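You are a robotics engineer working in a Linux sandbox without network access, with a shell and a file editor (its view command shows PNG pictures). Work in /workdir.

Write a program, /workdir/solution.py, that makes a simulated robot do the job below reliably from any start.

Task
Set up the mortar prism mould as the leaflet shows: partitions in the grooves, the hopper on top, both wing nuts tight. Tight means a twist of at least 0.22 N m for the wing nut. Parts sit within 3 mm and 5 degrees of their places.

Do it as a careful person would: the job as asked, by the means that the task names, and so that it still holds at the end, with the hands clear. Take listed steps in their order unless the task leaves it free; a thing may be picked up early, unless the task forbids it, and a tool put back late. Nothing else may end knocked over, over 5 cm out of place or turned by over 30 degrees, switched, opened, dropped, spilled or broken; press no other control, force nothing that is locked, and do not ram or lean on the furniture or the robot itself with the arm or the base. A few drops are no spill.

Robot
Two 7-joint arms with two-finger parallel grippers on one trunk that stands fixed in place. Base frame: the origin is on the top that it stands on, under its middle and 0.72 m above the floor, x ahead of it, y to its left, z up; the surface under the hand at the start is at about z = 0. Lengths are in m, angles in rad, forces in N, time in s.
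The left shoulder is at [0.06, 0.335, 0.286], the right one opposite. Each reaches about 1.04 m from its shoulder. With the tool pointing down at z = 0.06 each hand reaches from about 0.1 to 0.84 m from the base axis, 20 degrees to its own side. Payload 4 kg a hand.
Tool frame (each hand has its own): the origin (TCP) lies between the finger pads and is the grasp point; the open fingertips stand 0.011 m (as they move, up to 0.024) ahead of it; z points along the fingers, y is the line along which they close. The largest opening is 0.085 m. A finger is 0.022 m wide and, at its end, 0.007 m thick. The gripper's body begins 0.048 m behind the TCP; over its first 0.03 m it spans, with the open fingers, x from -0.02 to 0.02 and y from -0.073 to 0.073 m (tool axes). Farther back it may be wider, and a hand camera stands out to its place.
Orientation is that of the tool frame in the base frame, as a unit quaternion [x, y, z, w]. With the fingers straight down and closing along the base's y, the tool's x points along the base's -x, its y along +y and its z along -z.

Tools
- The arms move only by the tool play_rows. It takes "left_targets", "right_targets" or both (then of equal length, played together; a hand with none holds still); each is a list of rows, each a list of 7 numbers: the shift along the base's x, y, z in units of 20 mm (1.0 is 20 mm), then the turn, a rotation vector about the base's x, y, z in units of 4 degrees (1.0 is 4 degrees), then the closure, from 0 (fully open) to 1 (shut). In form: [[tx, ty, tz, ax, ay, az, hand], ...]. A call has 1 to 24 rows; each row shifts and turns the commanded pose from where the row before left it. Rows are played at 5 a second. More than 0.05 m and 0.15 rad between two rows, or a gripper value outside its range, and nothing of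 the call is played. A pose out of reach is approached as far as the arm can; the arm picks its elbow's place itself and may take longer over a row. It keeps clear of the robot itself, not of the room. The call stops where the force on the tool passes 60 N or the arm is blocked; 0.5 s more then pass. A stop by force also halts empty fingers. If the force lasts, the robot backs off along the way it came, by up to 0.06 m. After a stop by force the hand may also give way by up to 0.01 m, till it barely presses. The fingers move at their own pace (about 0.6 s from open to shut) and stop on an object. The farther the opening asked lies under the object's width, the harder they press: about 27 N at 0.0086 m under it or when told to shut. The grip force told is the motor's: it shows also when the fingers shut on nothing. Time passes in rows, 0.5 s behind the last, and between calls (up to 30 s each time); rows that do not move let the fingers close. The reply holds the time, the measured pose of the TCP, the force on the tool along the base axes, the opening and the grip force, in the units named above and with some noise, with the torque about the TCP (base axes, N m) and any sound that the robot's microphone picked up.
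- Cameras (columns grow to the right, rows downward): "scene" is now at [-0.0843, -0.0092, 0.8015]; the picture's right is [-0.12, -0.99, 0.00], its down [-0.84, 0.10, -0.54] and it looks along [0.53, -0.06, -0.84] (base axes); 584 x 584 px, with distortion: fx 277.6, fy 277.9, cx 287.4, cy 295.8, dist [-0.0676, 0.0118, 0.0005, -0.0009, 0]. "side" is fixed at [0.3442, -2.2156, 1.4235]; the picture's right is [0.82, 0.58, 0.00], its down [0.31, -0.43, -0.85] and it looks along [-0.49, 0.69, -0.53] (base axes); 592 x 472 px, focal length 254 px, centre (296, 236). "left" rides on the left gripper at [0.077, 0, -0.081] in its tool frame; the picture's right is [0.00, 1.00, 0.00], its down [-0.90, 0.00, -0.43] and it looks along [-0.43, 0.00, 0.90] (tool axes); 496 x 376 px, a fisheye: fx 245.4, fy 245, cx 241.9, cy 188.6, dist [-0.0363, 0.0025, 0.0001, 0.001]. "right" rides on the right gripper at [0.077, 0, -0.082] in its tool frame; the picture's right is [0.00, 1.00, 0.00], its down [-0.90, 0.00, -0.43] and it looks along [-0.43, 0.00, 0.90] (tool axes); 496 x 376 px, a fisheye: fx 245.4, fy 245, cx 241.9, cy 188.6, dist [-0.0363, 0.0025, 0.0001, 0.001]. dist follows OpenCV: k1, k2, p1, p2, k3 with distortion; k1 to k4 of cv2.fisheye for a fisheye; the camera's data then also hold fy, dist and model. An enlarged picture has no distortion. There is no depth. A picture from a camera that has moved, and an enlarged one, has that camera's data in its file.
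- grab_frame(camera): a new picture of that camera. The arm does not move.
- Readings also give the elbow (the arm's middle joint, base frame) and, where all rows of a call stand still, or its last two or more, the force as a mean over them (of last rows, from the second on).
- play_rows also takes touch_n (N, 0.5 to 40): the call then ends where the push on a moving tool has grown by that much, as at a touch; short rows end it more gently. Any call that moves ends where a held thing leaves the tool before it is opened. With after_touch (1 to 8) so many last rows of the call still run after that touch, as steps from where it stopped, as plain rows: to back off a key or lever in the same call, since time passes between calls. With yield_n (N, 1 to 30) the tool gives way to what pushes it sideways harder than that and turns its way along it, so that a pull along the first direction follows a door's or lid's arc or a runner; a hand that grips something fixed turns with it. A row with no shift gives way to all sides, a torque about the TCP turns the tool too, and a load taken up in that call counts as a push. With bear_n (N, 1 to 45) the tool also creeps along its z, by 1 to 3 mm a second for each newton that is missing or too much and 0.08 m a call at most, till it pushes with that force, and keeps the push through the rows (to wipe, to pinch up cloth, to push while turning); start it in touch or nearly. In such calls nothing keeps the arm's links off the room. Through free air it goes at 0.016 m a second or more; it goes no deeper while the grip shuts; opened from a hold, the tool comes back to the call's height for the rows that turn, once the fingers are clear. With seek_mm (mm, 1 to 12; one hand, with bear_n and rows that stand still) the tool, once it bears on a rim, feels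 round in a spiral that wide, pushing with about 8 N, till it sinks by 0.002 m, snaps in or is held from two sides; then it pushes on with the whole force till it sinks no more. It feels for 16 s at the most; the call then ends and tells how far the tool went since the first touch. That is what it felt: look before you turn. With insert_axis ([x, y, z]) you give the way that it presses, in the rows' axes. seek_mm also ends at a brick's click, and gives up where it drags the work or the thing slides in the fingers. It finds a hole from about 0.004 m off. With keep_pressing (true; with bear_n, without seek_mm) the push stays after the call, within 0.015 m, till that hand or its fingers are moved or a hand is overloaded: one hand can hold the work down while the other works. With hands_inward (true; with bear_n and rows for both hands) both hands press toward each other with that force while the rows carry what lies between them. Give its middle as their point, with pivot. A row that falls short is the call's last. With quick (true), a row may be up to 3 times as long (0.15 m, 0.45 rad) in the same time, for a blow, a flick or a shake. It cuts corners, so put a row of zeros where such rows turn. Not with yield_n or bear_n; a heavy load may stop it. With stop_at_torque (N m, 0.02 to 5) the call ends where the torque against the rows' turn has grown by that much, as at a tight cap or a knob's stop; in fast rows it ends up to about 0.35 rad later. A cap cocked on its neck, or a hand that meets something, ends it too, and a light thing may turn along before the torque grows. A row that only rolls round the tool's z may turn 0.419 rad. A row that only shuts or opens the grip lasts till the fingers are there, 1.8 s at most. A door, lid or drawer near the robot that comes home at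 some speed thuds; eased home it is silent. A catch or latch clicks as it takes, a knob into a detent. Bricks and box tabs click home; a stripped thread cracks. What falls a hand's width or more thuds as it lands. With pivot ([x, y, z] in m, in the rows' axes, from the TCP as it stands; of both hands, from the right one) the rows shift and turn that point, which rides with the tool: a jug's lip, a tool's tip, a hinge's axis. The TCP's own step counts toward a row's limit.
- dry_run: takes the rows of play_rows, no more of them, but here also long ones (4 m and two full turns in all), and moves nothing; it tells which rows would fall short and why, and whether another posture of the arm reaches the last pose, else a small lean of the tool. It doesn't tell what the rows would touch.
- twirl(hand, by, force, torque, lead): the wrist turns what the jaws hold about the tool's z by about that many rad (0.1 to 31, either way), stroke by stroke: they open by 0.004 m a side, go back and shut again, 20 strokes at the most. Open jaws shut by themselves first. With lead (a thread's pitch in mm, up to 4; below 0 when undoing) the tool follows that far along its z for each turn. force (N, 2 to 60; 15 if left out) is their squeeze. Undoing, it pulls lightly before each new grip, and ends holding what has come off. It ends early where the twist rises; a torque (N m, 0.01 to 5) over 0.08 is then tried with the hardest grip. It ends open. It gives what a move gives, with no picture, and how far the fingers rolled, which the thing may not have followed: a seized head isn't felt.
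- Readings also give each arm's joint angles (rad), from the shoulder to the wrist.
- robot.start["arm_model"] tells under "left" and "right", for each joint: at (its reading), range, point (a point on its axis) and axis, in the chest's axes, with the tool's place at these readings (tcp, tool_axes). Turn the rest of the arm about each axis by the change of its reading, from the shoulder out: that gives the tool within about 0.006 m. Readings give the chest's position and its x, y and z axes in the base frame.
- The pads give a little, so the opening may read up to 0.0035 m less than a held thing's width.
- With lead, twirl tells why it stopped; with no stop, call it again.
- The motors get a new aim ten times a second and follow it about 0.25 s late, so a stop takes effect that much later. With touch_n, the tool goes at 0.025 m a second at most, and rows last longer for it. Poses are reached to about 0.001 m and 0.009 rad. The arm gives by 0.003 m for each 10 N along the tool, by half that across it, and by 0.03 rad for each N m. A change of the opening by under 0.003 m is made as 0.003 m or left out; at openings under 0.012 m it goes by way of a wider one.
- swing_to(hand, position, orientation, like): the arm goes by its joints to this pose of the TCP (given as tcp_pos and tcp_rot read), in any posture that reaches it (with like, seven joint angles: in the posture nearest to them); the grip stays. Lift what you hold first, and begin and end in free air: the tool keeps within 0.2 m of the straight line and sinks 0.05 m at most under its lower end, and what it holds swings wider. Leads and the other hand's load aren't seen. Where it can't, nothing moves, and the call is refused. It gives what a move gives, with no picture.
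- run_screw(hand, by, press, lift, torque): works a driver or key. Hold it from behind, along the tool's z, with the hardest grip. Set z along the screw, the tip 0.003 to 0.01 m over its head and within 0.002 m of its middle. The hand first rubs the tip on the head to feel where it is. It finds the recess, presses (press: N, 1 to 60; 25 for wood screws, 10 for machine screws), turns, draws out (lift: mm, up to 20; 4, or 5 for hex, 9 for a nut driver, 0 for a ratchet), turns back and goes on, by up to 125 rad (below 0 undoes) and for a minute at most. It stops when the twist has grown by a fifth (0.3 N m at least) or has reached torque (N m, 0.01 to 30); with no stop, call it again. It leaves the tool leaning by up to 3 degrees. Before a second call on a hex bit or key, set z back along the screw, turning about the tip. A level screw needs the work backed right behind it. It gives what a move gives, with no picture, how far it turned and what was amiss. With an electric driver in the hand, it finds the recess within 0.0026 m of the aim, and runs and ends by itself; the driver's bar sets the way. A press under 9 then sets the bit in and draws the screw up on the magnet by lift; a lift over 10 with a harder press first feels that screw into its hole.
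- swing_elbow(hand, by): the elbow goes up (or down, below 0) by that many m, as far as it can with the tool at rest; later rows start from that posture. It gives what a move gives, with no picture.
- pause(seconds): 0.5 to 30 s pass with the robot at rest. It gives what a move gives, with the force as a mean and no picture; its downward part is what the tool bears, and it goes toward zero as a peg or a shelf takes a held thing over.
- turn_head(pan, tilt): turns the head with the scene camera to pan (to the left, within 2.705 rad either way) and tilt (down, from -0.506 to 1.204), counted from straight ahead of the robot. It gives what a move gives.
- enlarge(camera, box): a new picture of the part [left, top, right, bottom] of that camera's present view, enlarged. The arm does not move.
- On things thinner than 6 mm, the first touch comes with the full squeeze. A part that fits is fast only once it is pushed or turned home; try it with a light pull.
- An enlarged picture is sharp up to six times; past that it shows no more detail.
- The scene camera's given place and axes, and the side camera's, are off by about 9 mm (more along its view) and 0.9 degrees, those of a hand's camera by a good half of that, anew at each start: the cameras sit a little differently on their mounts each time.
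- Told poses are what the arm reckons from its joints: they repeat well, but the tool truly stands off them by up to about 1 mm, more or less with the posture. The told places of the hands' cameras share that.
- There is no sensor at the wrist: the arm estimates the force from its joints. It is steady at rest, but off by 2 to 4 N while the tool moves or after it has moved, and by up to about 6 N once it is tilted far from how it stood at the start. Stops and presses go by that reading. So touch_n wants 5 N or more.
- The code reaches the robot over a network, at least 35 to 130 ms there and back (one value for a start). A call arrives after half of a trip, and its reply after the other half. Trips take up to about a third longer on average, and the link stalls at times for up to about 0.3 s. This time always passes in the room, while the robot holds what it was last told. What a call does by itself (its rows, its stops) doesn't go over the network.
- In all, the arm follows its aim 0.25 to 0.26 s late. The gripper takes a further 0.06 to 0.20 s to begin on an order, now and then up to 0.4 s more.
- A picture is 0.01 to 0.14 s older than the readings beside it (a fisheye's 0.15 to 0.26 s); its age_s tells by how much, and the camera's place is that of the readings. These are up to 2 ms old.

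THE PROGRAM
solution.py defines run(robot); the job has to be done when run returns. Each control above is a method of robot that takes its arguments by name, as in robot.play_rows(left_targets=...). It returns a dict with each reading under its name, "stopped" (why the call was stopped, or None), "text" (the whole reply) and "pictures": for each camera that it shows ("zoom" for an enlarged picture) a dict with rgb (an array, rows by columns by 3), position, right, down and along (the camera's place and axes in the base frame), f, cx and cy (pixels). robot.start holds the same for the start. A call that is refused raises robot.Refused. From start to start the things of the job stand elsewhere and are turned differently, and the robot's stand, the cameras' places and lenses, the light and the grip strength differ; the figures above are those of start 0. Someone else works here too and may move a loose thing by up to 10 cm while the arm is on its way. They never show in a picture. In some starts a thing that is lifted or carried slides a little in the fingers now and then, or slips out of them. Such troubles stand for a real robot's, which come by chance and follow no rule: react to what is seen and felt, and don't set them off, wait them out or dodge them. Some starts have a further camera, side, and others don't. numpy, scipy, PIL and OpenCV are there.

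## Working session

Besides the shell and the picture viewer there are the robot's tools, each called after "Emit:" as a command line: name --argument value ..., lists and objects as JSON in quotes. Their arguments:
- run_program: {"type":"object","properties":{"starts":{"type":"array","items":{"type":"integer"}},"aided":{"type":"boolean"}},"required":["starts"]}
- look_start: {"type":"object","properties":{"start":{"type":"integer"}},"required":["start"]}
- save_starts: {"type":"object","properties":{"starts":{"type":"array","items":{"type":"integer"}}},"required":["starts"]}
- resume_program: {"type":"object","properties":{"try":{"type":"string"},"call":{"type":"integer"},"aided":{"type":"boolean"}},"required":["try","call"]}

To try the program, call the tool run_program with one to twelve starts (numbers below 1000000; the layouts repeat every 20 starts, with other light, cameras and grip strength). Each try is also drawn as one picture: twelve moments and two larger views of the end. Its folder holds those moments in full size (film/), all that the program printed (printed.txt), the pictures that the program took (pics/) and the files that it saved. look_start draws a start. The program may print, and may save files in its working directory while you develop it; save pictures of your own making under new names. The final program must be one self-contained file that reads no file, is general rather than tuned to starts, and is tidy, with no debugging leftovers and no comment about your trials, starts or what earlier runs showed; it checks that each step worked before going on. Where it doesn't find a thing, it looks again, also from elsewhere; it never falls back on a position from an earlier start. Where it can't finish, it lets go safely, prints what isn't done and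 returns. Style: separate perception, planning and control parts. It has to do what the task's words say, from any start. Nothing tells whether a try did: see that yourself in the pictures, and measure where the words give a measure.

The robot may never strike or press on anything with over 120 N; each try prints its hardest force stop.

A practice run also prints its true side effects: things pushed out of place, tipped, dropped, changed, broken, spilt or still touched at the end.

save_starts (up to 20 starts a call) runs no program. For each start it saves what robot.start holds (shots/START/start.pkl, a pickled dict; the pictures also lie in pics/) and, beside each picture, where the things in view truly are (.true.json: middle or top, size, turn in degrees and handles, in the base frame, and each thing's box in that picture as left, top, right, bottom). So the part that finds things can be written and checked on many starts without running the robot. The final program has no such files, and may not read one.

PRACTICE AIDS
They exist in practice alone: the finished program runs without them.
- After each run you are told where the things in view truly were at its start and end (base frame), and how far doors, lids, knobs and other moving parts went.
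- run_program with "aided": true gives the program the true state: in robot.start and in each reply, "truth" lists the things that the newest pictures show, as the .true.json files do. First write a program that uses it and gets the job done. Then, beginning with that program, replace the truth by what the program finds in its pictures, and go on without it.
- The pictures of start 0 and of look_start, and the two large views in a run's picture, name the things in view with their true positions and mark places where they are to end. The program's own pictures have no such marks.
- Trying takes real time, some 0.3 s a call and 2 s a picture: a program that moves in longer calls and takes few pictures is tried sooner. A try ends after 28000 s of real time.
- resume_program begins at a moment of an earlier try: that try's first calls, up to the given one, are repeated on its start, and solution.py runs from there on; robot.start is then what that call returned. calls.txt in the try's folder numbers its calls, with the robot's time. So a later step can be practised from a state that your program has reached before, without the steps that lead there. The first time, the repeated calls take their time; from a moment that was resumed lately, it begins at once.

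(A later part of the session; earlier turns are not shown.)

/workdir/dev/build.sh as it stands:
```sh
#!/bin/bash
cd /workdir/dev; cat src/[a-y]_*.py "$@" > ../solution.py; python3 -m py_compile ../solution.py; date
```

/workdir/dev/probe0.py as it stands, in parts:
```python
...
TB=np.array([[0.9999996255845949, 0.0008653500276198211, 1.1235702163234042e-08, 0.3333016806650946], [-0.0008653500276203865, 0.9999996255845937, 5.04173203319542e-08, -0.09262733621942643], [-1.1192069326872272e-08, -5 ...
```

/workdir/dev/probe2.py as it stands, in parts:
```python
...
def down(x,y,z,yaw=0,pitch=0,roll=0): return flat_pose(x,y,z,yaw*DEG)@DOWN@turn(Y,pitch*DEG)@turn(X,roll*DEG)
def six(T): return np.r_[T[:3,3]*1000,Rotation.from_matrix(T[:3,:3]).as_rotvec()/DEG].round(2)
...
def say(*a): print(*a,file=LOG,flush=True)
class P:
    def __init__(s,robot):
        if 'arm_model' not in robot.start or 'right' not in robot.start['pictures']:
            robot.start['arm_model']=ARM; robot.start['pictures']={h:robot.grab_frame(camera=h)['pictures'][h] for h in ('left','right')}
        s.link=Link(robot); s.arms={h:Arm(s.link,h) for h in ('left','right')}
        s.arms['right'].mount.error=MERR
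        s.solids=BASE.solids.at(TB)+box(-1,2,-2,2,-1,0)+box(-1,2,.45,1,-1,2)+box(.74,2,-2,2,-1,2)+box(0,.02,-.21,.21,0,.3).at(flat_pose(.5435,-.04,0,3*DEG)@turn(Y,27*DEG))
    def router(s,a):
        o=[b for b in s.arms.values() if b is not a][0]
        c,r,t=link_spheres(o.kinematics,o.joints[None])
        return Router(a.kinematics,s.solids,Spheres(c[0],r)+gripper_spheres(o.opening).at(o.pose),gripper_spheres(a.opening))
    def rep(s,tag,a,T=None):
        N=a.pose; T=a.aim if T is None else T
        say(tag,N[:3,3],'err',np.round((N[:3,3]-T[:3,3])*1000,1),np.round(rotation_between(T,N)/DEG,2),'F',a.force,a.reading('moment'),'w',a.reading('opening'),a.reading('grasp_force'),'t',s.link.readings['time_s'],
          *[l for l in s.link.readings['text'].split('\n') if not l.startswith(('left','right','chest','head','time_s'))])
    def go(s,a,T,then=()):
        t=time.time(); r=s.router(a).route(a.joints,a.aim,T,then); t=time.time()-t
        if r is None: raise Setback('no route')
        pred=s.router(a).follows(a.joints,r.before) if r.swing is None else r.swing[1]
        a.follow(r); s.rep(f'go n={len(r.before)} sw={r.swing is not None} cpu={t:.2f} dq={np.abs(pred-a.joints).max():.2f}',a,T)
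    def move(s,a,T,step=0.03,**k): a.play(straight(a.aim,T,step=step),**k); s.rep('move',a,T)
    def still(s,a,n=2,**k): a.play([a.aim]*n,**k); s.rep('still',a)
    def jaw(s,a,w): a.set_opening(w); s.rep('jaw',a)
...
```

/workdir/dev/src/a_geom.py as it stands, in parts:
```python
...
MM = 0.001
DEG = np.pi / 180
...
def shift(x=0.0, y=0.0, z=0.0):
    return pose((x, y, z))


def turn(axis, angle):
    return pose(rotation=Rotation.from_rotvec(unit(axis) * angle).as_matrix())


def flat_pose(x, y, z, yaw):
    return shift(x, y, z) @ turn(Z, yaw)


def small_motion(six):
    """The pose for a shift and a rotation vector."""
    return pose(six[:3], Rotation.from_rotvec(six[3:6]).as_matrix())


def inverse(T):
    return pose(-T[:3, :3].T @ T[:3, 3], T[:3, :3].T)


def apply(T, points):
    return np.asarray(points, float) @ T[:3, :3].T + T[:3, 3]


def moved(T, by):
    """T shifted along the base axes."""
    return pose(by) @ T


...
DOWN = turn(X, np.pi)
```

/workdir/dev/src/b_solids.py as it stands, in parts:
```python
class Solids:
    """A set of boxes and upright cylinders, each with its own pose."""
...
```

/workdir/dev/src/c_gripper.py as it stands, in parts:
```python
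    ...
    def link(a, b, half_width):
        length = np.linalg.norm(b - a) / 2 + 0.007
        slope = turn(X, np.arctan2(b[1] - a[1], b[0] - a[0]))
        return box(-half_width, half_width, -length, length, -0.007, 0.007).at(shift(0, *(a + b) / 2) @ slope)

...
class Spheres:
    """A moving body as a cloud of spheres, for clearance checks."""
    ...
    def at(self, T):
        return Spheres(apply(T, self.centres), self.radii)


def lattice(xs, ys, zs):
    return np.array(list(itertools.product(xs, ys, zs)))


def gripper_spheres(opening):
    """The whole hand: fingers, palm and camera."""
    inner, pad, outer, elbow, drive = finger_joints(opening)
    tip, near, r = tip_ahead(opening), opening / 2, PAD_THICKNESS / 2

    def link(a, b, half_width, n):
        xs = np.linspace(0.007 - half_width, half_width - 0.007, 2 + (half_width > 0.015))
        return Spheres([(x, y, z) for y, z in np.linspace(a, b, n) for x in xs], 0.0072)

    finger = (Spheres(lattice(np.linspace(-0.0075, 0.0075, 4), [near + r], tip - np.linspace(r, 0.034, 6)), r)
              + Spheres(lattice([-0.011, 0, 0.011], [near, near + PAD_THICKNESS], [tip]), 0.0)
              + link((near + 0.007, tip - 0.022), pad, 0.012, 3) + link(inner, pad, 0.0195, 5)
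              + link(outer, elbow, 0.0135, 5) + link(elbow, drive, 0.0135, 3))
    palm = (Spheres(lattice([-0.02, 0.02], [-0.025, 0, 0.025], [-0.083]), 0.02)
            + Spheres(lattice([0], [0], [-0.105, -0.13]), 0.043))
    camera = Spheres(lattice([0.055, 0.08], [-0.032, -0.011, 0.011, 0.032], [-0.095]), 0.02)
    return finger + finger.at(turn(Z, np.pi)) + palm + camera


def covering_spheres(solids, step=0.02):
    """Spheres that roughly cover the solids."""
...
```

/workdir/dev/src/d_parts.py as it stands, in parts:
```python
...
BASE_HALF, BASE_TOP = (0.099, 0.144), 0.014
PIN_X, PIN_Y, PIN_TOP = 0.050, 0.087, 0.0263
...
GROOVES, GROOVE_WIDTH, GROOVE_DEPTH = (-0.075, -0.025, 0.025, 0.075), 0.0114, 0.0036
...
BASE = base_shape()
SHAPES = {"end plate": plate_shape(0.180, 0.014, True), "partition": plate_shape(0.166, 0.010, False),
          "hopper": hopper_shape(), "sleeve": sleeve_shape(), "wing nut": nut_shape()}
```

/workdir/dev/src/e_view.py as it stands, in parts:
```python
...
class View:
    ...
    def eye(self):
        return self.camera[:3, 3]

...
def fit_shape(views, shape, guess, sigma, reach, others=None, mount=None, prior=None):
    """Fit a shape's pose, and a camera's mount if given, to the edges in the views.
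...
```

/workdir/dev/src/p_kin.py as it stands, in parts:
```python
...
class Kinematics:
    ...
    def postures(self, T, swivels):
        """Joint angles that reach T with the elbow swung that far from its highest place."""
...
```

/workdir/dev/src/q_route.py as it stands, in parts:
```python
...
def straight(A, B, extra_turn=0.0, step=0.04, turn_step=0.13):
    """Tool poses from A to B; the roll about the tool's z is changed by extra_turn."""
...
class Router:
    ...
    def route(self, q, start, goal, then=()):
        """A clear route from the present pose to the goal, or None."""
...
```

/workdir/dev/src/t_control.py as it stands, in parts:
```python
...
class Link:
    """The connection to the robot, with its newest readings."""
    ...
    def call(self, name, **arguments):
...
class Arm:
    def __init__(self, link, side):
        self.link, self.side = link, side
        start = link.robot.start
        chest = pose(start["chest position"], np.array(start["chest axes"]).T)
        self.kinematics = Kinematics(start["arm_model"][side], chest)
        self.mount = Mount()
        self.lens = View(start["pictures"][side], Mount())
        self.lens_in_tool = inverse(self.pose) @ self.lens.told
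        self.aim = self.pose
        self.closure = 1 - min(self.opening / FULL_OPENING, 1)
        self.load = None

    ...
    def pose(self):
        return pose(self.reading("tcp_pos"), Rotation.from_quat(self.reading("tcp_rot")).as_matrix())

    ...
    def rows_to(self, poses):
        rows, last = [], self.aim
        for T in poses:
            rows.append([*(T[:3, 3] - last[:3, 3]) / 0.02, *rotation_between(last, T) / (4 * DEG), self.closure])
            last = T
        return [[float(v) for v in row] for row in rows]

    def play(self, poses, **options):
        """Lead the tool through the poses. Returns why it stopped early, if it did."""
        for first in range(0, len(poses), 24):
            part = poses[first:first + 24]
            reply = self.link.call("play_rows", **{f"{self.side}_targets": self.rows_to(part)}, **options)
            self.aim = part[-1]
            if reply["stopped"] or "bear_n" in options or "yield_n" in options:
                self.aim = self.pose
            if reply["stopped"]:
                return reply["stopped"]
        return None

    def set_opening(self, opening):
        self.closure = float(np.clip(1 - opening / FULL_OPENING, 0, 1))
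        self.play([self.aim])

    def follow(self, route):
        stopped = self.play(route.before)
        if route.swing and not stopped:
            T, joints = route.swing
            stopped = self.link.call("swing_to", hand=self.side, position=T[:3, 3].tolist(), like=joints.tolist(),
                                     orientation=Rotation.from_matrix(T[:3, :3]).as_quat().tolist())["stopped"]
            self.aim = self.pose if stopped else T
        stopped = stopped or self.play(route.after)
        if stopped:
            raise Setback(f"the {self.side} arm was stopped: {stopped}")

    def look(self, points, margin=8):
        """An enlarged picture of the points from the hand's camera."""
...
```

View /workdir/start0/pics/000_scene.png

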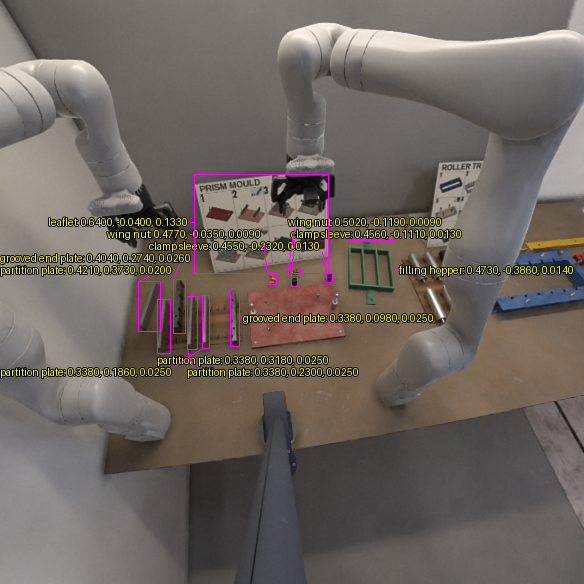

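```bash
cd /workdir/dev && python3 - <<'E'
import re
s=open('src/t_control.py').read()
s=s.replace("        self.aim = self.pose\n        self.closure","        self.closure")
s=s.replace("rows, last = [], self.aim","rows, last = [], self.pose")
s=s.replace("""            self.aim = part[-1]
            if reply["stopped"] or "bear_n" in options or "yield_n" in options:
                self.aim = self.pose
""","")
s=s.replace("        self.play([self.aim])\n","""        self.rest(1)

    def rest(self, rows=2, **options):
        still = [[0.0] * 6 + [self.closure]] * rows
        return self.link.call("play_rows", **{f"{self.side}_targets": still}, **options)["stopped"]

    def move(self, goal, step=0.03, **options):
        return self.play(straight(self.pose, goal, step=step), **options)
""")
s=s.replace("            self.aim = self.pose if stopped else T\n","")
open('src/t_control.py','w').write(s)
s=open('src/c_gripper.py').read()
s=s.replace("""    camera = Spheres(lattice([0.055, 0.08], [-0.032, -0.011, 0.011, 0.032], [-0.095]), 0.02)
""","""    camera = (Spheres(lattice([0.055, 0.08], [-0.015, 0.015], [-0.095]), 0.02)
              + Spheres(lattice([0.058], [-0.026, 0, 0.026], [-0.153]), 0.026)
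              + Spheres(lattice([-0.04], [0], [-0.115]), 0.022))
""")
open('src/c_gripper.py','w').write(s)
s=open('probe2.py').read()
s=s.replace("T=a.aim if T is None else T","T=N if T is None else T").replace("a.joints,a.aim,T","a.joints,a.pose,T")
s=s.replace("a.play(straight(a.aim,T,step=step),**k); s.rep('move',a,T)","r=a.move(T,step,**k); s.rep('move',a,T); return r").replace("a.play([a.aim]*n,**k); s.rep('still',a)","T=a.pose; a.rest(n,**k); s.rep('still',a,T)")
s=s.replace("say(tag,N[:3,3],'err'","say(len(s.calls),tag,N[:3,3],'err'").replace("s.link=Link(robot);","s.link=Link(robot); s.calls=[]; c0=s.link.call; s.link.call=lambda n,**k:(s.calls.append(n),c0(n,**k))[1];")
open('probe2.py','w').write(s)
E
cat > p3.py <<'E'
def corners(sh,T): return apply(T,sh.points)
FLAT=[.004,.004,.002,.02,.02,.04]
def calibrate(s,a,yaws):
    vs=[]
    for yaw in yaws:
        T=down(TB[0,3],TB[1,3],0.2,yaw); s.go(a,T); s.still(a,1); vs.append(a.look(corners(BASE,TB)))
    for reach in (0.006,0.002):
        f=fit_shape(vs,BASE,TB,[.004,.004,1e-4,1e-4,1e-4,.02],reach,mount=a.mount)
    say('cal',six(inverse(TB)@f.pose),f.support,six(a.mount.error),a.mount.error.tolist()); return f.pose
def locate(s,a,sh,T,flip=False,others=None):
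    v=a.look(corners(sh,T)); best=None
    for F in ([np.eye(4),turn(Z,np.pi)] if flip else [np.eye(4)]):
        f=fit_shape([v],sh,T@F,[.002,.002,.001,.02,.01,.02],0.002,others); say(' locate',six(inverse(T@F)@f.pose),round(f.support,2),f.sigma*1000)
        if best is None or f.support>best.support: best=f
    return best.pose
def insert(s,a,sh,I,goal,depth,Tb,others,ref=None):
    H=moved(goal,(0,0,depth+0.012)); s.go(a,H@inverse(I)); s.still(a,2)
    v=a.look(np.vstack([corners(sh,H),corners(sh,goal)]))
    f=fit_shape([v],sh,a.pose@I,[.003,.001,.003,.01,.08,.01],0.004); say(' inhand',six(inverse(a.pose@I)@f.pose),round(f.support,2),f.sigma*1000)
    I=inverse(a.pose)@f.pose
    b=fit_shape([v],BASE,Tb,[.001,.001,.0005,.002,.002,.005],0.002,sh.solids.at(f.pose)+others); say(' base',six(inverse(Tb)@b.pose),round(b.support,2),b.sigma*1000)
    G=b.pose@inverse(Tb)@goal@inverse(I)
    s.move(a,moved(G,(0,0,depth+0.007))); s.move(a,moved(G,(0,0,depth+0.003)))
    s.move(a,moved(G,(0,0,-0.003)),0.004,touch_n=8); say(' left',six(inverse(goal)@a.pose@I))
    if a.pose[2,3]-G[2,3]>0.003:
        s.still(a,2,bear_n=10,seek_mm=3); say(' left',six(inverse(goal)@a.pose@I))
        s.move(a,moved(a.pose,(0,0,G[2,3]-a.pose[2,3]-0.003)),0.004,touch_n=8); say(' left',six(inverse(goal)@a.pose@I))
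def run(robot):
    s=P(robot); a=s.arms['left']; r=s.arms['right']
    s.go(r,down(0.35,-0.5,0.3,150))
    Tb=calibrate(s,a,(180,120,60))
    E,Pt=SHAPES['end plate'],SHAPES['partition']
    others=Solids()
    for T,side in ((flat_pose(.338,.098,.025,0),-1),(flat_pose(.404,.274,.026,1*DEG),1)):
        s.jaw(a,0.036); s.go(a,down(T[0,3],T[1,3]+0.03,0.12,180)); s.still(a,1)
        T=locate(s,a,E,T,True)
        goal=Tb@shift(0,side*PIN_Y,BASE_TOP+0.02)@turn(Z,np.pi*(side>0))
        best=None
        for k in (0,1):
            g=shift(0,0,0.027)@turn(Z,k*np.pi)@DOWN@shift(-0.024,0,0)
            if (goal@g)[0,0]<0: best=g
        G=T@best
        s.go(a,moved(G,(0,0,.04)),[G]); s.move(a,G,touch_n=10); s.jaw(a,0); I=inverse(a.pose)@T
        s.move(a,moved(G,(0,0,.10))); s.still(a,3)
        insert(s,a,E,I,goal,PIN_TOP-BASE_TOP,Tb,others)
        s.jaw(a,0.03); s.move(a,moved(a.pose,(0,0,.08))); s.still(a,1)
        T=locate(s,a,E,goal); others+=E.solids.at(T)
    for T,x in zip((flat_pose(.338,.186,.025,0),flat_pose(.338,.23,.025,0),flat_pose(.338,.318,.025,0)),GROOVES):
        s.jaw(a,0.034); s.go(a,down(T[0,3],T[1,3]+0.03,0.12,180)); s.still(a,1)
        T=locate(s,a,Pt,T)
        goal=Tb@shift(x,0,BASE_TOP+0.02)@turn(Z,-np.pi/2)
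        G=T@shift(0,0,0.027)@turn(Z,np.pi)@DOWN
        s.go(a,moved(G,(0,0,.04)),[G]); s.move(a,G,touch_n=10); s.jaw(a,0); I=inverse(a.pose)@T
        s.move(a,moved(G,(0,0,.10))); s.still(a,3)
        insert(s,a,Pt,I,goal,0.04,Tb,others)
        s.jaw(a,0.03); s.move(a,moved(a.pose,(0,0,.08))); s.still(a,1)
        T=locate(s,a,Pt,goal,others=others); others+=Pt.solids.at(T)
E
./build.sh probe0.py probe2.py p3.py
```

```text
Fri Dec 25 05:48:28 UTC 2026
```

Emit:
run_program --starts '[0]'

```text
start 0: the program crashed; ended at 44 s after 23 calls; force stops 0; side effects: none; picture: runs/007_start0/film.png
truly, at the start (base frame, m): partition plate middle [0.338, 0.318, 0.025], turned 0.0 degrees; partition plate middle [0.421, 0.373, 0.02], turned -10.0 degrees; partition plate middle [0.338, 0.23, 0.025], turned 0.0 degrees; partition plate middle [0.338, 0.186, 0.025], turned 0.0 degrees; grooved end plate middle [0.404, 0.274, 0.026], turned 91.0 degrees; grooved end plate middle [0.338, 0.098, 0.025], turned -90.0 degrees; filling hopper middle [0.473, -0.386, 0.014], turned -14.0 degrees; clamp sleeve middle [0.455, -0.232, 0.013], turned 68.0 degrees; clamp sleeve middle [0.456, -0.111, 0.013], turned 67.0 degrees; wing nut middle [0.477, -0.035, 0.009], turned 162.0 degrees; wing nut middle [0.502, -0.119, 0.009], turned 96.0 degrees; leaflet middle [0.64, -0.04, 0.133], turned -87.0 degrees
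truly, at the end (base frame, m): partition plate middle [0.338, 0.318, 0.025], turned 0.0 degrees; partition plate middle [0.421, 0.373, 0.02], turned -10.0 degrees; partition plate middle [0.338, 0.23, 0.025], turned 0.0 degrees; partition plate middle [0.338, 0.186, 0.025], turned 0.0 degrees; grooved end plate middle [0.404, 0.274, 0.026], turned 91.0 degrees; grooved end plate middle [0.295, -0.06, 0.019], turned 13.0 degrees; filling hopper middle [0.473, -0.386, 0.014], turned -14.0 degrees; clamp sleeve middle [0.455, -0.232, 0.013], turned 68.0 degrees; clamp sleeve middle [0.456, -0.111, 0.013], turned 67.0 degrees; wing nut middle [0.477, -0.035, 0.009], turned 162.0 degrees; wing nut middle [0.502, -0.119, 0.009], turned 96.0 degrees; leaflet middle [0.64, -0.04, 0.133], turned -87.0 degrees; steel roller middle [0.295, -0.555, 0.021], turned -90.0 degrees; steel roller middle [0.451, -0.555, 0.021], turned -90.0 degrees; steel roller middle [0.295, -0.617, 0.021], turned -90.0 degrees; steel roller middle [0.451, -0.617, 0.021], turned -90.0 degrees
Traceback (most recent call last):
  File "solution.py", line 1031, in run
    insert(s,a,E,I,goal,PIN_TOP-BASE_TOP,Tb,others)
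    ~~~~~~^^^^^^^^^^^^^^^^^^^^^^^^^^^^^^^^^^^^^^^^^
  File "solution.py", line 1003, in insert
    H=moved(goal,(0,0,depth+0.012)); s.go(a,H@inverse(I)); s.still(a,2)
                                     ~~~~^^^^^^^^^^^^^^^^
  File "solution.py", line 982, in go
    a.follow(r); s.rep(f'go n={len(r.before)} sw={r.swing is not None} cpu={t:.2f} dq={np.abs(pred-a.joints).max():.2f}',a,T)
    ~~~~~~~~^^^
  File "solution.py", line 939, in follow
    raise Setback(f"the {self.side} arm was stopped: {stopped}")
<run_path>.Setback: the left arm was stopped: stopped in row 5 (left hand): the held thing left the tool; the commanded pose is now the measured one
```

```bash
cd /workdir && cut -c1-260 runs/007_start0/log.txt; ls runs/007_start0/pics
```

```text
1 go n=0 sw=True cpu=0.29 dq=0.01 [ 0.3498 -0.4998  0.2996] err [-0.2  0.2 -0.4] [-0.06 -0.22 -0.16] F [0.4 1.  0. ] [-0.15, 0.02, 0.12] w 0.0852 0.0 t 5.4
2 go n=9 sw=False cpu=0.01 dq=0.01 [ 0.332  -0.0929  0.2   ] err [-1.3 -0.3  0. ] [ 0.11 -0.    0.  ] F [ 0.  -0.4  0.2] [0.03, -0.1, 0.08] w 0.0852 0.2 t 8.0
3 still [ 0.3324 -0.0923  0.2003] err [0.4 0.6 0.3] [-0.11  0.    0.  ] F [-0.1 -0.1  0.1] [-0.01, -0.11, 0.07] w 0.0852 0.0 t 8.8
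5 go n=9 sw=False cpu=0.02 dq=0.01 [ 0.3332 -0.0928  0.2006] err [-0.1 -0.2  0.6] [ 0.26 -0.02 -0.1 ] F [ 2.1 -1.   2. ] [0.17, 0.18, 0.02] w 0.0852 0.1 t 11.4
6 still [ 0.3332 -0.0929  0.2006] err [ 0.  -0.1  0. ] [ 0.  -0.   0.2] F [ 2. -1.  2.] [0.17, 0.18, 0.02] w 0.0852 0.1 t 12.2
10 go n=49 sw=False cpu=0.22 dq=0.01 [ 0.3328 -0.0925  0.1992] err [-0.5  0.1 -0.8] [-0.06  0.1   0.1 ] F [ 0.4 -0.5  1.4] [0.05, -0.06, 0.07] w 0.0852 0.0 t 24.3
11 still [ 0.3328 -0.0924  0.1993] err [0.  0.1 0.1] [0. 0. 0.] F [1.8 0.6 2.5] [-0.07, 0.1, 0.03] w 0.0852 0.2 t 25.1
cal [-1.05  1.46  0.   -0.   -0.   -0.44] 0.9387224253660403 [-4.08  3.37  5.86 -0.22  0.44  0.05] [[0.9999702770581974, -0.0008718661220518612, 0.007660603737109272, -0.004076677614539683], [0.0008423831082349006, 0.9999922299176425, 0.0038510381768710918, 0.
13 jaw [ 0.3328 -0.0924  0.1993] err [0. 0. 0.] [0. 0. 0.] F [1.8 0.6 2.5] [-0.07, 0.09, 0.02] w 0.0356 0.1 t 26.6
15 go n=33 sw=False cpu=0.06 dq=0.00 [0.338  0.1282 0.1201] err [0.  0.2 0.1] [-0.    0.11  0.11] F [1.9 0.1 2.3] [-0.02, 0.1, 0.13] w 0.0356 0.0 t 34.5
16 still [0.338  0.1283 0.1201] err [0.  0.1 0. ] [0.11 0.   0.11] F [ 1.8 -0.1  2.1] [-0.01, 0.1, 0.12] w 0.0356 0.0 t 35.3
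 locate [-0.84  0.19 -0.42 -0.11  0.04 -0.52] 0.88 [0.0891 0.0719 0.3601 3.1539 3.7905 1.1949]
 locate [ 0.71 -0.14 -1.05  0.16  0.15 -0.55] 0.79 [0.1447 0.0904 0.4881 3.2896 6.1767 1.4493]
18 go n=2 sw=False cpu=0.01 dq=0.00 [0.3617 0.0982 0.0909] err [ 0.5  0.2 -0.7] [ 0.22  0.19 -0.06] F [ 0.3 -0.4  0.4] [0.0, 0.07, 0.04] w 0.0356 0.1 t 36.5
19 move [0.3607 0.0978 0.0518] err [-0.5 -0.2  0.2] [ 0.11  0.07 -0.17] F [ 2.1 -0.1 -0.1] [0.03, 0.23, 0.13] w 0.0356 0.1 t 38.7
20 jaw [0.3603 0.0979 0.0515] err [0. 0. 0.] [0. 0. 0.] F [ 1.8 -0.5 -0.3] [0.07, 0.23, 0.14] w 0.014 27.3 t 39.9
21 move [0.3621 0.098  0.1521] err [ 0.9 -0.   0.5] [-0.24 -0.04 -0.06] F [ 2.6  0.7 -6.2] [-0.1, 0.13, 0.09] w 0.014 27.1 t 41.3
22 still [0.3622 0.0978 0.1516] err [ 0.1 -0.2 -0.5] [ 0.    0.34 -0.  ] F [ 2.1  0.2 -5.7] [-0.05, 0.08, 0.12] w 0.014 26.8 t 42.5
000_left.json
000_left.png
000_right.json
000_right.png
000_scene.json
000_scene.png
000_side.json
000_side.png
005_zoom.json
005_zoom.png
009_zoom.json
009_zoom.png
016_zoom.json
016_zoom.png
022_zoom.json
022_zoom.png
```

View /workdir/runs/007_start0/film.png

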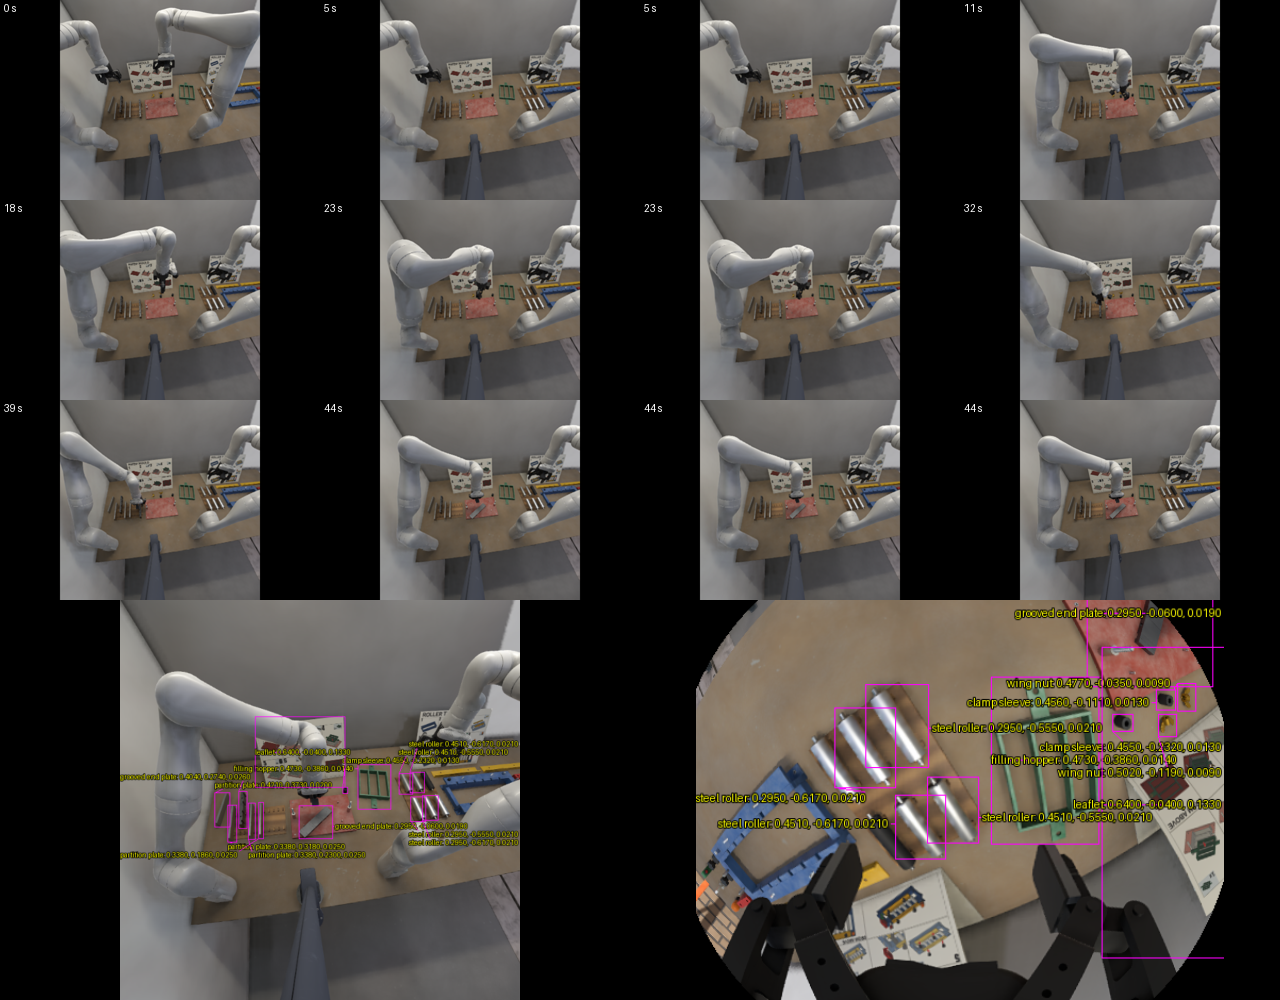

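```bash
cd /workdir/dev && tail -4 ../runs/007_start0/calls.txt && cat > p4.py <<'E'
def corners(sh,T): return apply(T,sh.points)
def run(robot):
    s=P(robot); a=s.arms['left']; a.closure=1.0
    a.mount.error=small_motion(np.r_[np.array([-4.08,3.37,5.86])*MM,np.array([-.22,.44,.05])*DEG])
    E=SHAPES['end plate']
    T=flat_pose(.3372,.0982,.0246+0.1,0); I=inverse(a.pose)@T
    def chk():
        nonlocal I
        v=a.look(corners(E,a.pose@I))
        f=fit_shape([v],E,a.pose@I,[.005,.001,.005,.01,.3,.01],0.012); say(' inhand',six(inverse(a.pose@I)@f.pose),round(f.support,2),f.sigma*1000)
        I=inverse(a.pose)@f.pose
    chk()
    for i in range(3): s.still(a,5); chk()
    s.move(a,moved(a.pose,(0,0,.05))); chk()
    s.move(a,moved(a.pose,(0,-.1,0))); chk()
E
./build.sh probe0.py probe2.py p4.py
```

```text
20 39.9 s play_rows
21 41.3 s play_rows
22 42.5 s play_rows
23 44.2 s play_rows
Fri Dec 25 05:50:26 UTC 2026
```

Emit:
resume_program --try "007_start0" --call 21

```text
start 0: the program ran to its end; ended at 50 s after 13 calls; force stops 0; side effects: pm end1 is still touched; picture: runs/008_start0/film.png
truly, at the start (base frame, m): partition plate middle [0.338, 0.318, 0.025], turned 0.0 degrees; partition plate middle [0.421, 0.373, 0.02], turned -10.0 degrees; partition plate middle [0.338, 0.23, 0.025], turned 0.0 degrees; partition plate middle [0.338, 0.186, 0.025], turned 0.0 degrees; grooved end plate middle [0.404, 0.274, 0.026], turned 91.0 degrees; grooved end plate middle [0.338, 0.098, 0.025], turned -90.0 degrees; filling hopper middle [0.473, -0.386, 0.014], turned -14.0 degrees; clamp sleeve middle [0.455, -0.232, 0.013], turned 68.0 degrees; clamp sleeve middle [0.456, -0.111, 0.013], turned 67.0 degrees; wing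 nut middle [0.477, -0.035, 0.009], turned 162.0 degrees; wing nut middle [0.502, -0.119, 0.009], turned 96.0 degrees; leaflet middle [0.64, -0.04, 0.133], turned -87.0 degrees
truly, at the end (base frame, m): partition plate middle [0.338, 0.318, 0.025], turned 0.0 degrees; partition plate middle [0.421, 0.373, 0.02], turned -10.0 degrees; partition plate middle [0.338, 0.23, 0.025], turned 0.0 degrees; partition plate middle [0.338, 0.186, 0.025], turned 0.0 degrees; grooved end plate middle [0.404, 0.274, 0.026], turned 91.0 degrees; grooved end plate middle [0.341, -0.002, 0.17], turned -91.0 degrees; filling hopper middle [0.473, -0.386, 0.014], turned -14.0 degrees; clamp sleeve middle [0.455, -0.232, 0.013], turned 68.0 degrees; clamp sleeve middle [0.456, -0.111, 0.013], turned 67.0 degrees; wing nut middle [0.477, -0.035, 0.009], turned 162.0 degrees; wing nut middle [0.502, -0.119, 0.009], turned 96.0 degrees; steel roller middle [0.295, -0.555, 0.021], turned -90.0 degrees; leaflet middle [0.64, -0.04, 0.133], turned -87.0 degrees; steel roller middle [0.451, -0.555, 0.021], turned -90.0 degrees; steel roller middle [0.295, -0.617, 0.021], turned -90.0 degrees; steel roller middle [0.451, -0.617, 0.021], turned -90.0 degrees
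```

```bash
cd /workdir && cut -c1-200 runs/008_start0/log.txt; cat > dev/show.py <<'E'
import sys,glob,cv2,numpy as np
run=glob.glob(f'/workdir/runs/{int(sys.argv[1]):03d}_*')[0]
fs=sorted(f for f in glob.glob(run+'/pics/*.png') if '000_' not in f)
sel=[fs[int(i)] for i in sys.argv[2:]] or fs
sz=496 if len(sel)<=3 else 400 if len(sel)<=6 else 320
n=3 if len(sel)<=6 else 4
ims=[]
for f in sel:
    im=cv2.imread(f); k=sz/max(im.shape[:2]); im=cv2.resize(im,None,fx=k,fy=k,interpolation=cv2.INTER_AREA); o=np.zeros((sz,sz,3),np.uint8); o[:im.shape[0],:im.shape[1]]=im[:sz,:sz]
    cv2.putText(o,f'{fs.index(f)}:'+f.split('/')[-1][:3],(3,14),0,0.5,(0,255,255),1); ims.append(o)
n=min(n,len(ims))
while len(ims)%n: ims.append(ims[0]*0)
cv2.imwrite('/workdir/pics/a.png',np.vstack([np.hstack(ims[i:i+n]) for i in range(0,len(ims),n)])); print(len(fs))
E
python3 dev/show.py 8 0 3 5
```

```text
 inhand [ 2.21  0.65 -1.01 -0.55 -3.02 -1.03] 0.97 [0.0907 0.1584 0.1649 7.2948 3.2908 1.4778]
2 still [0.362  0.0977 0.1518] err [ 0.1 -0.2 -0.4] [ 0.    0.23 -0.  ] F [ 2.2  0.2 -5.7] [-0.04, 0.08, 0.11] w 0.014 27.1 t 43.3
 inhand [ 0.31  0.34 -0.53 -0.33 -1.58 -0.01] 0.94 [0.0986 0.1585 0.1639 7.3869 3.5052 1.424 ]
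4 still [0.362  0.0977 0.1518] err [0. 0. 0.] [0. 0. 0.] F [ 2.1  0.2 -5.7] [-0.04, 0.06, 0.12] w 0.014 27.1 t 45.1
 inhand [ 0.07 -0.05 -0.9  -0.19 -1.45 -0.01] 0.94 [0.1033 0.1619 0.1705 7.5596 3.6362 1.4275]
6 still [0.362  0.0977 0.1518] err [0. 0. 0.] [0. 0. 0.] F [ 2.2  0.1 -5.7] [-0.03, 0.09, 0.12] w 0.014 26.7 t 46.9
 inhand [ 0.17 -0.04 -0.66 -0.12 -1.19  0.02] 0.97 [0.105  0.16   0.168  7.4911 3.5639 1.391 ]
8 move [0.3621 0.0983 0.202 ] err [0.1 0.6 0.2] [0. 0. 0.] F [ 1.  -0.1 -5. ] [0.11, -0.07, -0.04] w 0.014 27.1 t 48.0
 inhand [-0.08 -0.79 -0.46 -0.05 -1.03 -0.01] 0.99 [0.1037 0.1569 0.1598 7.5042 3.3122 1.2527]
10 move [ 0.3618 -0.0025  0.2015] err [-0.3 -0.8 -0.5] [0. 0. 0.] F [ 2.6  0.  -4.7] [-0.05, 0.15, 0.08] w 0.014 27.3 t 49.7
 inhand [ 0.03  0.38 -0.13 -0.31 -1.09 -0.  ] 0.99 [0.1002 0.0767 0.1592 3.2973 3.3066 1.1986]
8
```

View /workdir/pics/a.png

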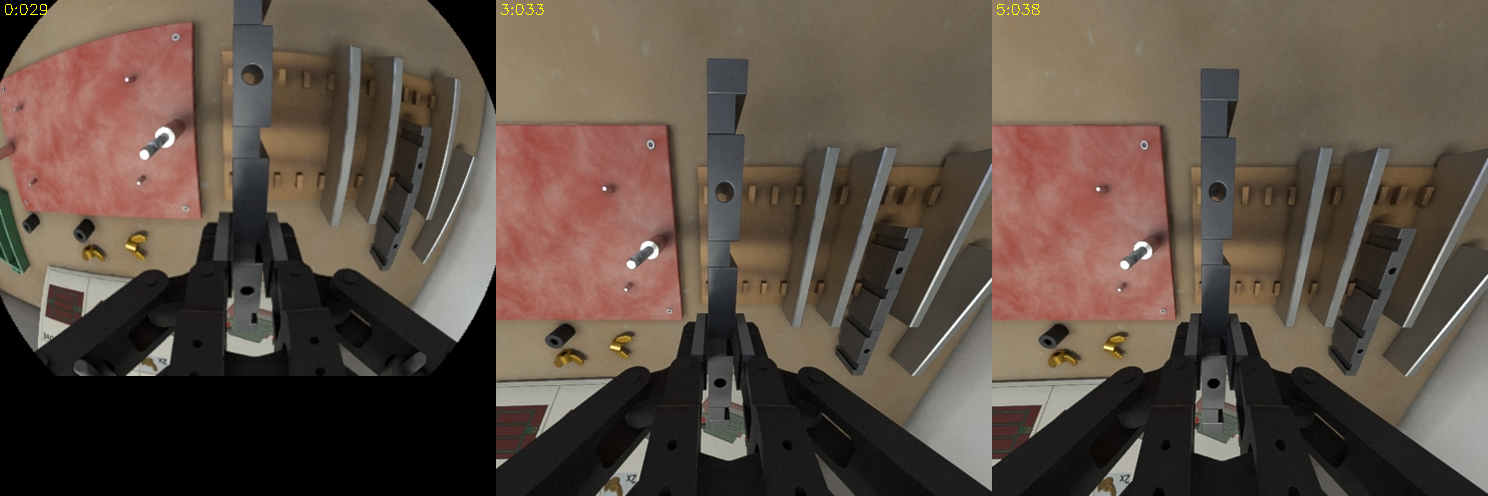

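```bash
cd /workdir/dev && python3 - <<'E'
s=open('probe2.py').read()
s=s.replace("gripper_spheres(a.opening))","gripper_spheres(a.opening)+(a.load or Spheres()))")
open('probe2.py','w').write(s)
s=open('p3.py').read()
s=s.replace("""    for yaw in yaws:
        T=down(TB[0,3],TB[1,3],0.2,yaw);""","""    for dx,dy,yaw in yaws:
        T=down(TB[0,3]+dx,TB[1,3]+dy,0.18,yaw);""")
s=s.replace("(180,120,60)","((0,.1,180),(0,-.06,180),(0,0,110))")
s=s.replace("DOWN@shift(-0.024,0,0)","DOWN").replace("g=shift(0,0,0.027)@turn(Z,k*np.pi)@DOWN","g=shift(0,0,0.008)@turn(Z,k*np.pi)@DOWN@turn(Y,30*DEG)@shift(0,0,-0.014)")
s=s.replace("H=moved(goal,(0,0,depth+0.012)); s.go(a,H@inverse(I));","a.load=covering_spheres(sh.solids,0.01).at(I); H=moved(goal,(0,0,depth+0.012)); s.go(a,moved(H,(0,0,.06))@inverse(I)); s.move(a,H@inverse(I)); a.load=None;")
open('p3.py','w').write(s)
E
./build.sh probe0.py probe2.py p3.py
```

```text
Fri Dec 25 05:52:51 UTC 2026
```

Emit:
run_program --starts '[0]'

```text
start 0: the program crashed; ended at 29 s after 15 calls; force stops 0; side effects: none; picture: runs/009_start0/film.png
truly, at the start (base frame, m): partition plate middle [0.338, 0.318, 0.025], turned 0.0 degrees; partition plate middle [0.421, 0.373, 0.02], turned -10.0 degrees; partition plate middle [0.338, 0.23, 0.025], turned 0.0 degrees; partition plate middle [0.338, 0.186, 0.025], turned 0.0 degrees; grooved end plate middle [0.404, 0.274, 0.026], turned 91.0 degrees; grooved end plate middle [0.338, 0.098, 0.025], turned -90.0 degrees; filling hopper middle [0.473, -0.386, 0.014], turned -14.0 degrees; clamp sleeve middle [0.455, -0.232, 0.013], turned 68.0 degrees; clamp sleeve middle [0.456, -0.111, 0.013], turned 67.0 degrees; wing nut middle [0.477, -0.035, 0.009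], turned 162.0 degrees; wing nut middle [0.502, -0.119, 0.009], turned 96.0 degrees; leaflet middle [0.64, -0.04, 0.133], turned -87.0 degrees
truly, at the end (base frame, m): partition plate middle [0.338, 0.318, 0.025], turned 0.0 degrees; partition plate middle [0.421, 0.373, 0.02], turned -10.0 degrees; partition plate middle [0.338, 0.23, 0.025], turned 0.0 degrees; partition plate middle [0.338, 0.186, 0.025], turned 0.0 degrees; grooved end plate middle [0.404, 0.274, 0.026], turned 91.0 degrees; grooved end plate middle [0.338, 0.098, 0.025], turned -90.0 degrees; filling hopper middle [0.473, -0.386, 0.014], turned -14.0 degrees; clamp sleeve middle [0.455, -0.232, 0.013], turned 68.0 degrees; clamp sleeve middle [0.456, -0.111, 0.013], turned 67.0 degrees; wing nut middle [0.477, -0.035, 0.009], turned 162.0 degrees; wing nut middle [0.502, -0.119, 0.009], turned 96.0 degrees; steel roller middle [0.295, -0.555, 0.021], turned -90.0 degrees; steel roller middle [0.451, -0.555, 0.021], turned -90.0 degrees; steel roller middle [0.295, -0.617, 0.021], turned -90.0 degrees; steel roller middle [0.451, -0.617, 0.021], turned -90.0 degrees; steel roller middle [0.295, -0.679, 0.021], turned -90.0 degrees
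Traceback (most recent call last):
  File "solution.py", line 1029, in run
    s.go(a,moved(G,(0,0,.04)),[G]); s.move(a,G,touch_n=10); s.jaw(a,0); I=inverse(a.pose)@T
    ~~~~^^^^^^^^^^^^^^^^^^^^^^^^^^
  File "solution.py", line 980, in go
    if r is None: raise Setback('no route')
                  ^^^^^^^^^^^^^^^^^^^^^^^^^
<run_path>.Setback: no route
```

```bash
cd /workdir; cut -c1-215 runs/009_start0/log.txt | grep -v " still \| jaw "
```

```text
1 go n=0 sw=True cpu=0.30 dq=0.01 [ 0.3498 -0.4998  0.2996] err [-0.2  0.2 -0.4] [-0.06 -0.22 -0.16] F [0.4 1.  0. ] [-0.15, 0.02, 0.12] w 0.0852 0.0 t 5.4
2 go n=7 sw=False cpu=0.01 dq=0.01 [0.3328 0.0076 0.1803] err [-0.5  0.2  0.3] [-0.  0.  0.] F [1.6 0.4 1.6] [-0.05, 0.08, 0.07] w 0.0852 0.2 t 8.2
5 go n=5 sw=False cpu=0.01 dq=0.01 [ 0.3332 -0.1534  0.1799] err [-0.1 -0.8 -0.1] [ 0.11 -0.    0.  ] F [0.1 1.  0.9] [-0.12, -0.07, -0.01] w 0.0852 0.1 t 11.7
9 go n=36 sw=False cpu=0.37 dq=1.18 [ 0.3333 -0.093   0.1799] err [-0.  -0.4 -0.1] [ 0.07  0.09 -0.62] F [ 0.9 -1.6  1.2] [0.21, 0.06, 0.1] w 0.0852 0.0 t 22.4
cal [-1.75  1.88  0.   -0.    0.   -0.03] 0.9231022906390393 [-3.94  2.92  5.41 -0.23  0.61 -0.32] [[0.9999287033890416, 0.0055535472014356935, 0.010571009989197565, -0.003937123272331566], [-0.0055961795642879685, 
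13 go n=14 sw=False cpu=0.14 dq=0.01 [0.3372 0.1289 0.1198] err [-0.8  0.9 -0.2] [-0.11 -0.11  0.  ] F [-0.2  0.5  2.1] [0.02, -0.18, 0.05] w 0.0356 0.0 t 28.4
 locate [-1.89 -0.01 -0.36 -0.27  0.05 -0.13] 0.9 [0.0866 0.0712 0.3215 3.0783 3.4565 1.1869]
 locate [ 1.75  0.01 -0.84  0.31  0.14 -0.1 ] 0.81 [0.1338 0.089  0.437  3.1934 5.2795 1.4038]
```

```bash
cd /workdir/dev && python3 - <<'E'
s=open('p3.py').read()
a=s.index("        best=None\n        for k in (0,1):"); b=s.index("        G=T@best")
s=s[:a]+"""        best=None
        for k,p in itertools.product((0,1),(30,-25)):
            g=shift(0,0,0.008)@turn(Z,k*np.pi)@DOWN@turn(Y,p*DEG)@shift(0,0,-0.014)
            ro=s.router(a)
            if best is None and len(ro.postures(goal@g)) and ro.route(a.joints,a.pose,moved(T@g,(0,0,.04)),[T@g]): best=g; say('grasp',k,p)
"""+s[b:]
open('p3.py','w').write(s)
E
./build.sh probe0.py probe2.py p3.py
```

```text
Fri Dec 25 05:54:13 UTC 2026
```

Emit:
run_program --starts '[0]'

```text
start 0: the program crashed; ended at 69 s after 42 calls; force stops 0; side effects: pm end0 is still touched; picture: runs/010_start0/film.png
truly, at the start (base frame, m): partition plate middle [0.338, 0.318, 0.025], turned 0.0 degrees; partition plate middle [0.421, 0.373, 0.02], turned -10.0 degrees; partition plate middle [0.338, 0.23, 0.025], turned 0.0 degrees; partition plate middle [0.338, 0.186, 0.025], turned 0.0 degrees; grooved end plate middle [0.404, 0.274, 0.026], turned 91.0 degrees; grooved end plate middle [0.338, 0.098, 0.025], turned -90.0 degrees; filling hopper middle [0.473, -0.386, 0.014], turned -14.0 degrees; clamp sleeve middle [0.455, -0.232, 0.013], turned 68.0 degrees; clamp sleeve middle [0.456, -0.111, 0.013], turned 67.0 degrees; wing nut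 middle [0.477, -0.035, 0.009], turned 162.0 degrees; wing nut middle [0.502, -0.119, 0.009], turned 96.0 degrees; leaflet middle [0.64, -0.04, 0.133], turned -87.0 degrees
truly, at the end (base frame, m): partition plate middle [0.338, 0.318, 0.025], turned 0.0 degrees; partition plate middle [0.421, 0.373, 0.02], turned -10.0 degrees; partition plate middle [0.338, 0.23, 0.025], turned 0.0 degrees; partition plate middle [0.338, 0.186, 0.025], turned 0.0 degrees; grooved end plate middle [0.404, 0.274, 0.026], turned 91.0 degrees; grooved end plate middle [0.333, -0.178, 0.032], turned -90.0 degrees; filling hopper middle [0.473, -0.386, 0.014], turned -14.0 degrees; clamp sleeve middle [0.455, -0.232, 0.013], turned 68.0 degrees; clamp sleeve middle [0.456, -0.111, 0.013], turned 67.0 degrees; wing nut middle [0.477, -0.035, 0.009], turned 162.0 degrees; wing nut middle [0.502, -0.119, 0.009], turned 96.0 degrees; steel roller middle [0.295, -0.555, 0.021], turned -90.0 degrees; steel roller middle [0.451, -0.555, 0.021], turned -90.0 degrees; steel roller middle [0.295, -0.617, 0.021], turned -90.0 degrees; steel roller middle [0.451, -0.617, 0.021], turned -90.0 degrees; steel roller middle [0.295, -0.679, 0.021], turned -90.0 degrees
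Traceback (most recent call last):
  File "solution.py", line 1032, in run
    insert(s,a,E,I,goal,PIN_TOP-BASE_TOP,Tb,others)
    ~~~~~~^^^^^^^^^^^^^^^^^^^^^^^^^^^^^^^^^^^^^^^^^
  File "solution.py", line 1003, in insert
    a.load=covering_spheres(sh.solids,0.01).at(I); H=moved(goal,(0,0,depth+0.012)); s.go(a,moved(H,(0,0,.06))@inverse(I)); s.move(a,H@inverse(I)); a.load=None; s.still(a,2)
                                                                                    ~~~~^^^^^^^^^^^^^^^^^^^^^^^^^^^^^^^^^
  File "solution.py", line 980, in go
    if r is None: raise Setback('no route')
                  ^^^^^^^^^^^^^^^^^^^^^^^^^
<run_path>.Setback: no route
```

```bash
cd /workdir; cut -c1-215 runs/010_start0/log.txt | grep -v " still \| jaw " | tail -n +8
```

```text
 locate [ 1.67  0.33 -1.02  0.29  0.19  0.01] 0.81 [0.1336 0.0886 0.439  3.1995 5.288  1.4066]
grasp 0 -25
17 go n=25 sw=False cpu=0.03 dq=0.01 [0.3428 0.0977 0.0844] err [ 0.7 -0.1 -0.9] [ 0.15 -0.42  0.15] F [0.8 0.3 3.7] [-0.18, -0.08, 0.02] w 0.0356 0.1 t 35.8
18 move [0.3416 0.0978 0.0455] err [-0.5  0.   0.2] [-0.07  0.05  0.2 ] F [1.3 0.  0.9] [-0.17, 0.21, -0.03] w 0.0356 0.0 t 38.0
20 move [0.3416 0.0973 0.1463] err [-0.5 -0.5  1. ] [ 0.03  0.17 -0.41] F [ 1.6 -1.4 -6. ] [0.05, 0.24, -0.15] w 0.014 26.5 t 40.6
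22 go n=9 sw=False cpu=0.02 dq=0.01 [ 0.3368 -0.1778  0.1388] err [-0.2  0.2 -0.3] [-0.15  0.35 -0.13] F [ 0.  -1.5 -4.8] [0.21, -0.11, -0.03] w 0.014 27.2 t 44.5
23 move [ 0.3372 -0.1785  0.0795] err [ 0.2 -0.5  0.4] [ 0.01 -0.1   0.07] F [ 0.8 -1.  -3.5] [0.02, 0.05, -0.15] w 0.014 26.7 t 45.5
 inhand [ 1.84  0.3  -0.17 -0.07  0.09  0.07] 0.91 [0.123  0.153  0.1515 6.1659 2.1575 1.5989]
 base [ 0.91 -0.95 -0.1   0.03  0.02 -0.  ] 0.95 [0.2389 0.1577 0.3045 1.767  1.938  2.0964]
26 move [ 0.3367 -0.1788  0.0743] err [0.6 0.5 0.2] [ 0.11 -0.02 -0.02] F [ 0.3 -0.5 -6. ] [-0.12, -0.04, 0.0] w 0.014 27.1 t 47.5
27 move [ 0.3359 -0.1802  0.0701] err [-0.2 -0.9 -0. ] [ 0.03 -0.02  0.11] F [ 0.5  1.3 -4.9] [-0.32, 0.0, 0.13] w 0.014 27.1 t 48.3
28 move [ 0.3356 -0.1789  0.0528] err [-0.5  0.4  1. ] [-0.14  0.09 -0.08] F [ 1.7 -1.8 -2.6] [-0.18, 0.11, -0.09] w 0.014 26.6 t 49.9
 left [ 0.41 -0.61 -2.17 -0.11  0.11 -0.09]
30 move [ 0.3355 -0.1785  0.1315] err [-2.2  0.3 -1.7] [ 0.2  -0.11 -0.16] F [ 0.8 -1.1  0.7] [0.07, 0.13, -0.07] w 0.0296 0.0 t 52.1
 locate [ 0.98 -0.65 -2.12 -0.33  0.02 -0.12] 0.98 [0.1079 0.1146 0.2081 5.9555 2.3813 0.9432]
35 go n=25 sw=False cpu=0.03 dq=0.00 [0.4047 0.3033 0.1203] err [ 0.7 -0.7  0.3] [ 0.11 -0.23  0.  ] F [ 1.1 -0.7  2.8] [0.13, 0.02, 0.08] w 0.0356 0.1 t 60.4
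 locate [-1.4  -0.09 -0.66 -0.02  0.   -0.24] 0.74 [0.0927 0.0726 0.3322 3.1588 3.6812 1.1982]
 locate [ 1.02  0.12 -1.07  0.09  0.27 -0.22] 0.96 [0.127  0.0763 0.4038 2.822  4.8245 1.1817]
grasp 0 30
38 go n=5 sw=False cpu=0.01 dq=0.05 [0.4088 0.2742 0.0849] err [-1.1  0.2 -0.2] [0.24 0.54 0.25] F [ 0.4 -0.5  1.8] [-0.02, 0.02, 0.05] w 0.0356 0.0 t 63.1
39 move [0.4105 0.2743 0.0454] err [0.6 0.3 0.3] [ 0.02 -0.19 -0.16] F [ 1.4 -0.7  1.1] [-0.07, 0.25, 0.01] w 0.0356 0.0 t 65.3
41 move [0.4076 0.2755 0.0733] err [ -2.3   1.5 -71.8] [-1.48 -1.25  1.3 ] F [1.  1.5 4.4] [-0.03, 0.23, -0.08] w 0.0 22.1 t 67.7 stopped in row 3 (left hand): the held thing left the tool; the commanded pose is now
```

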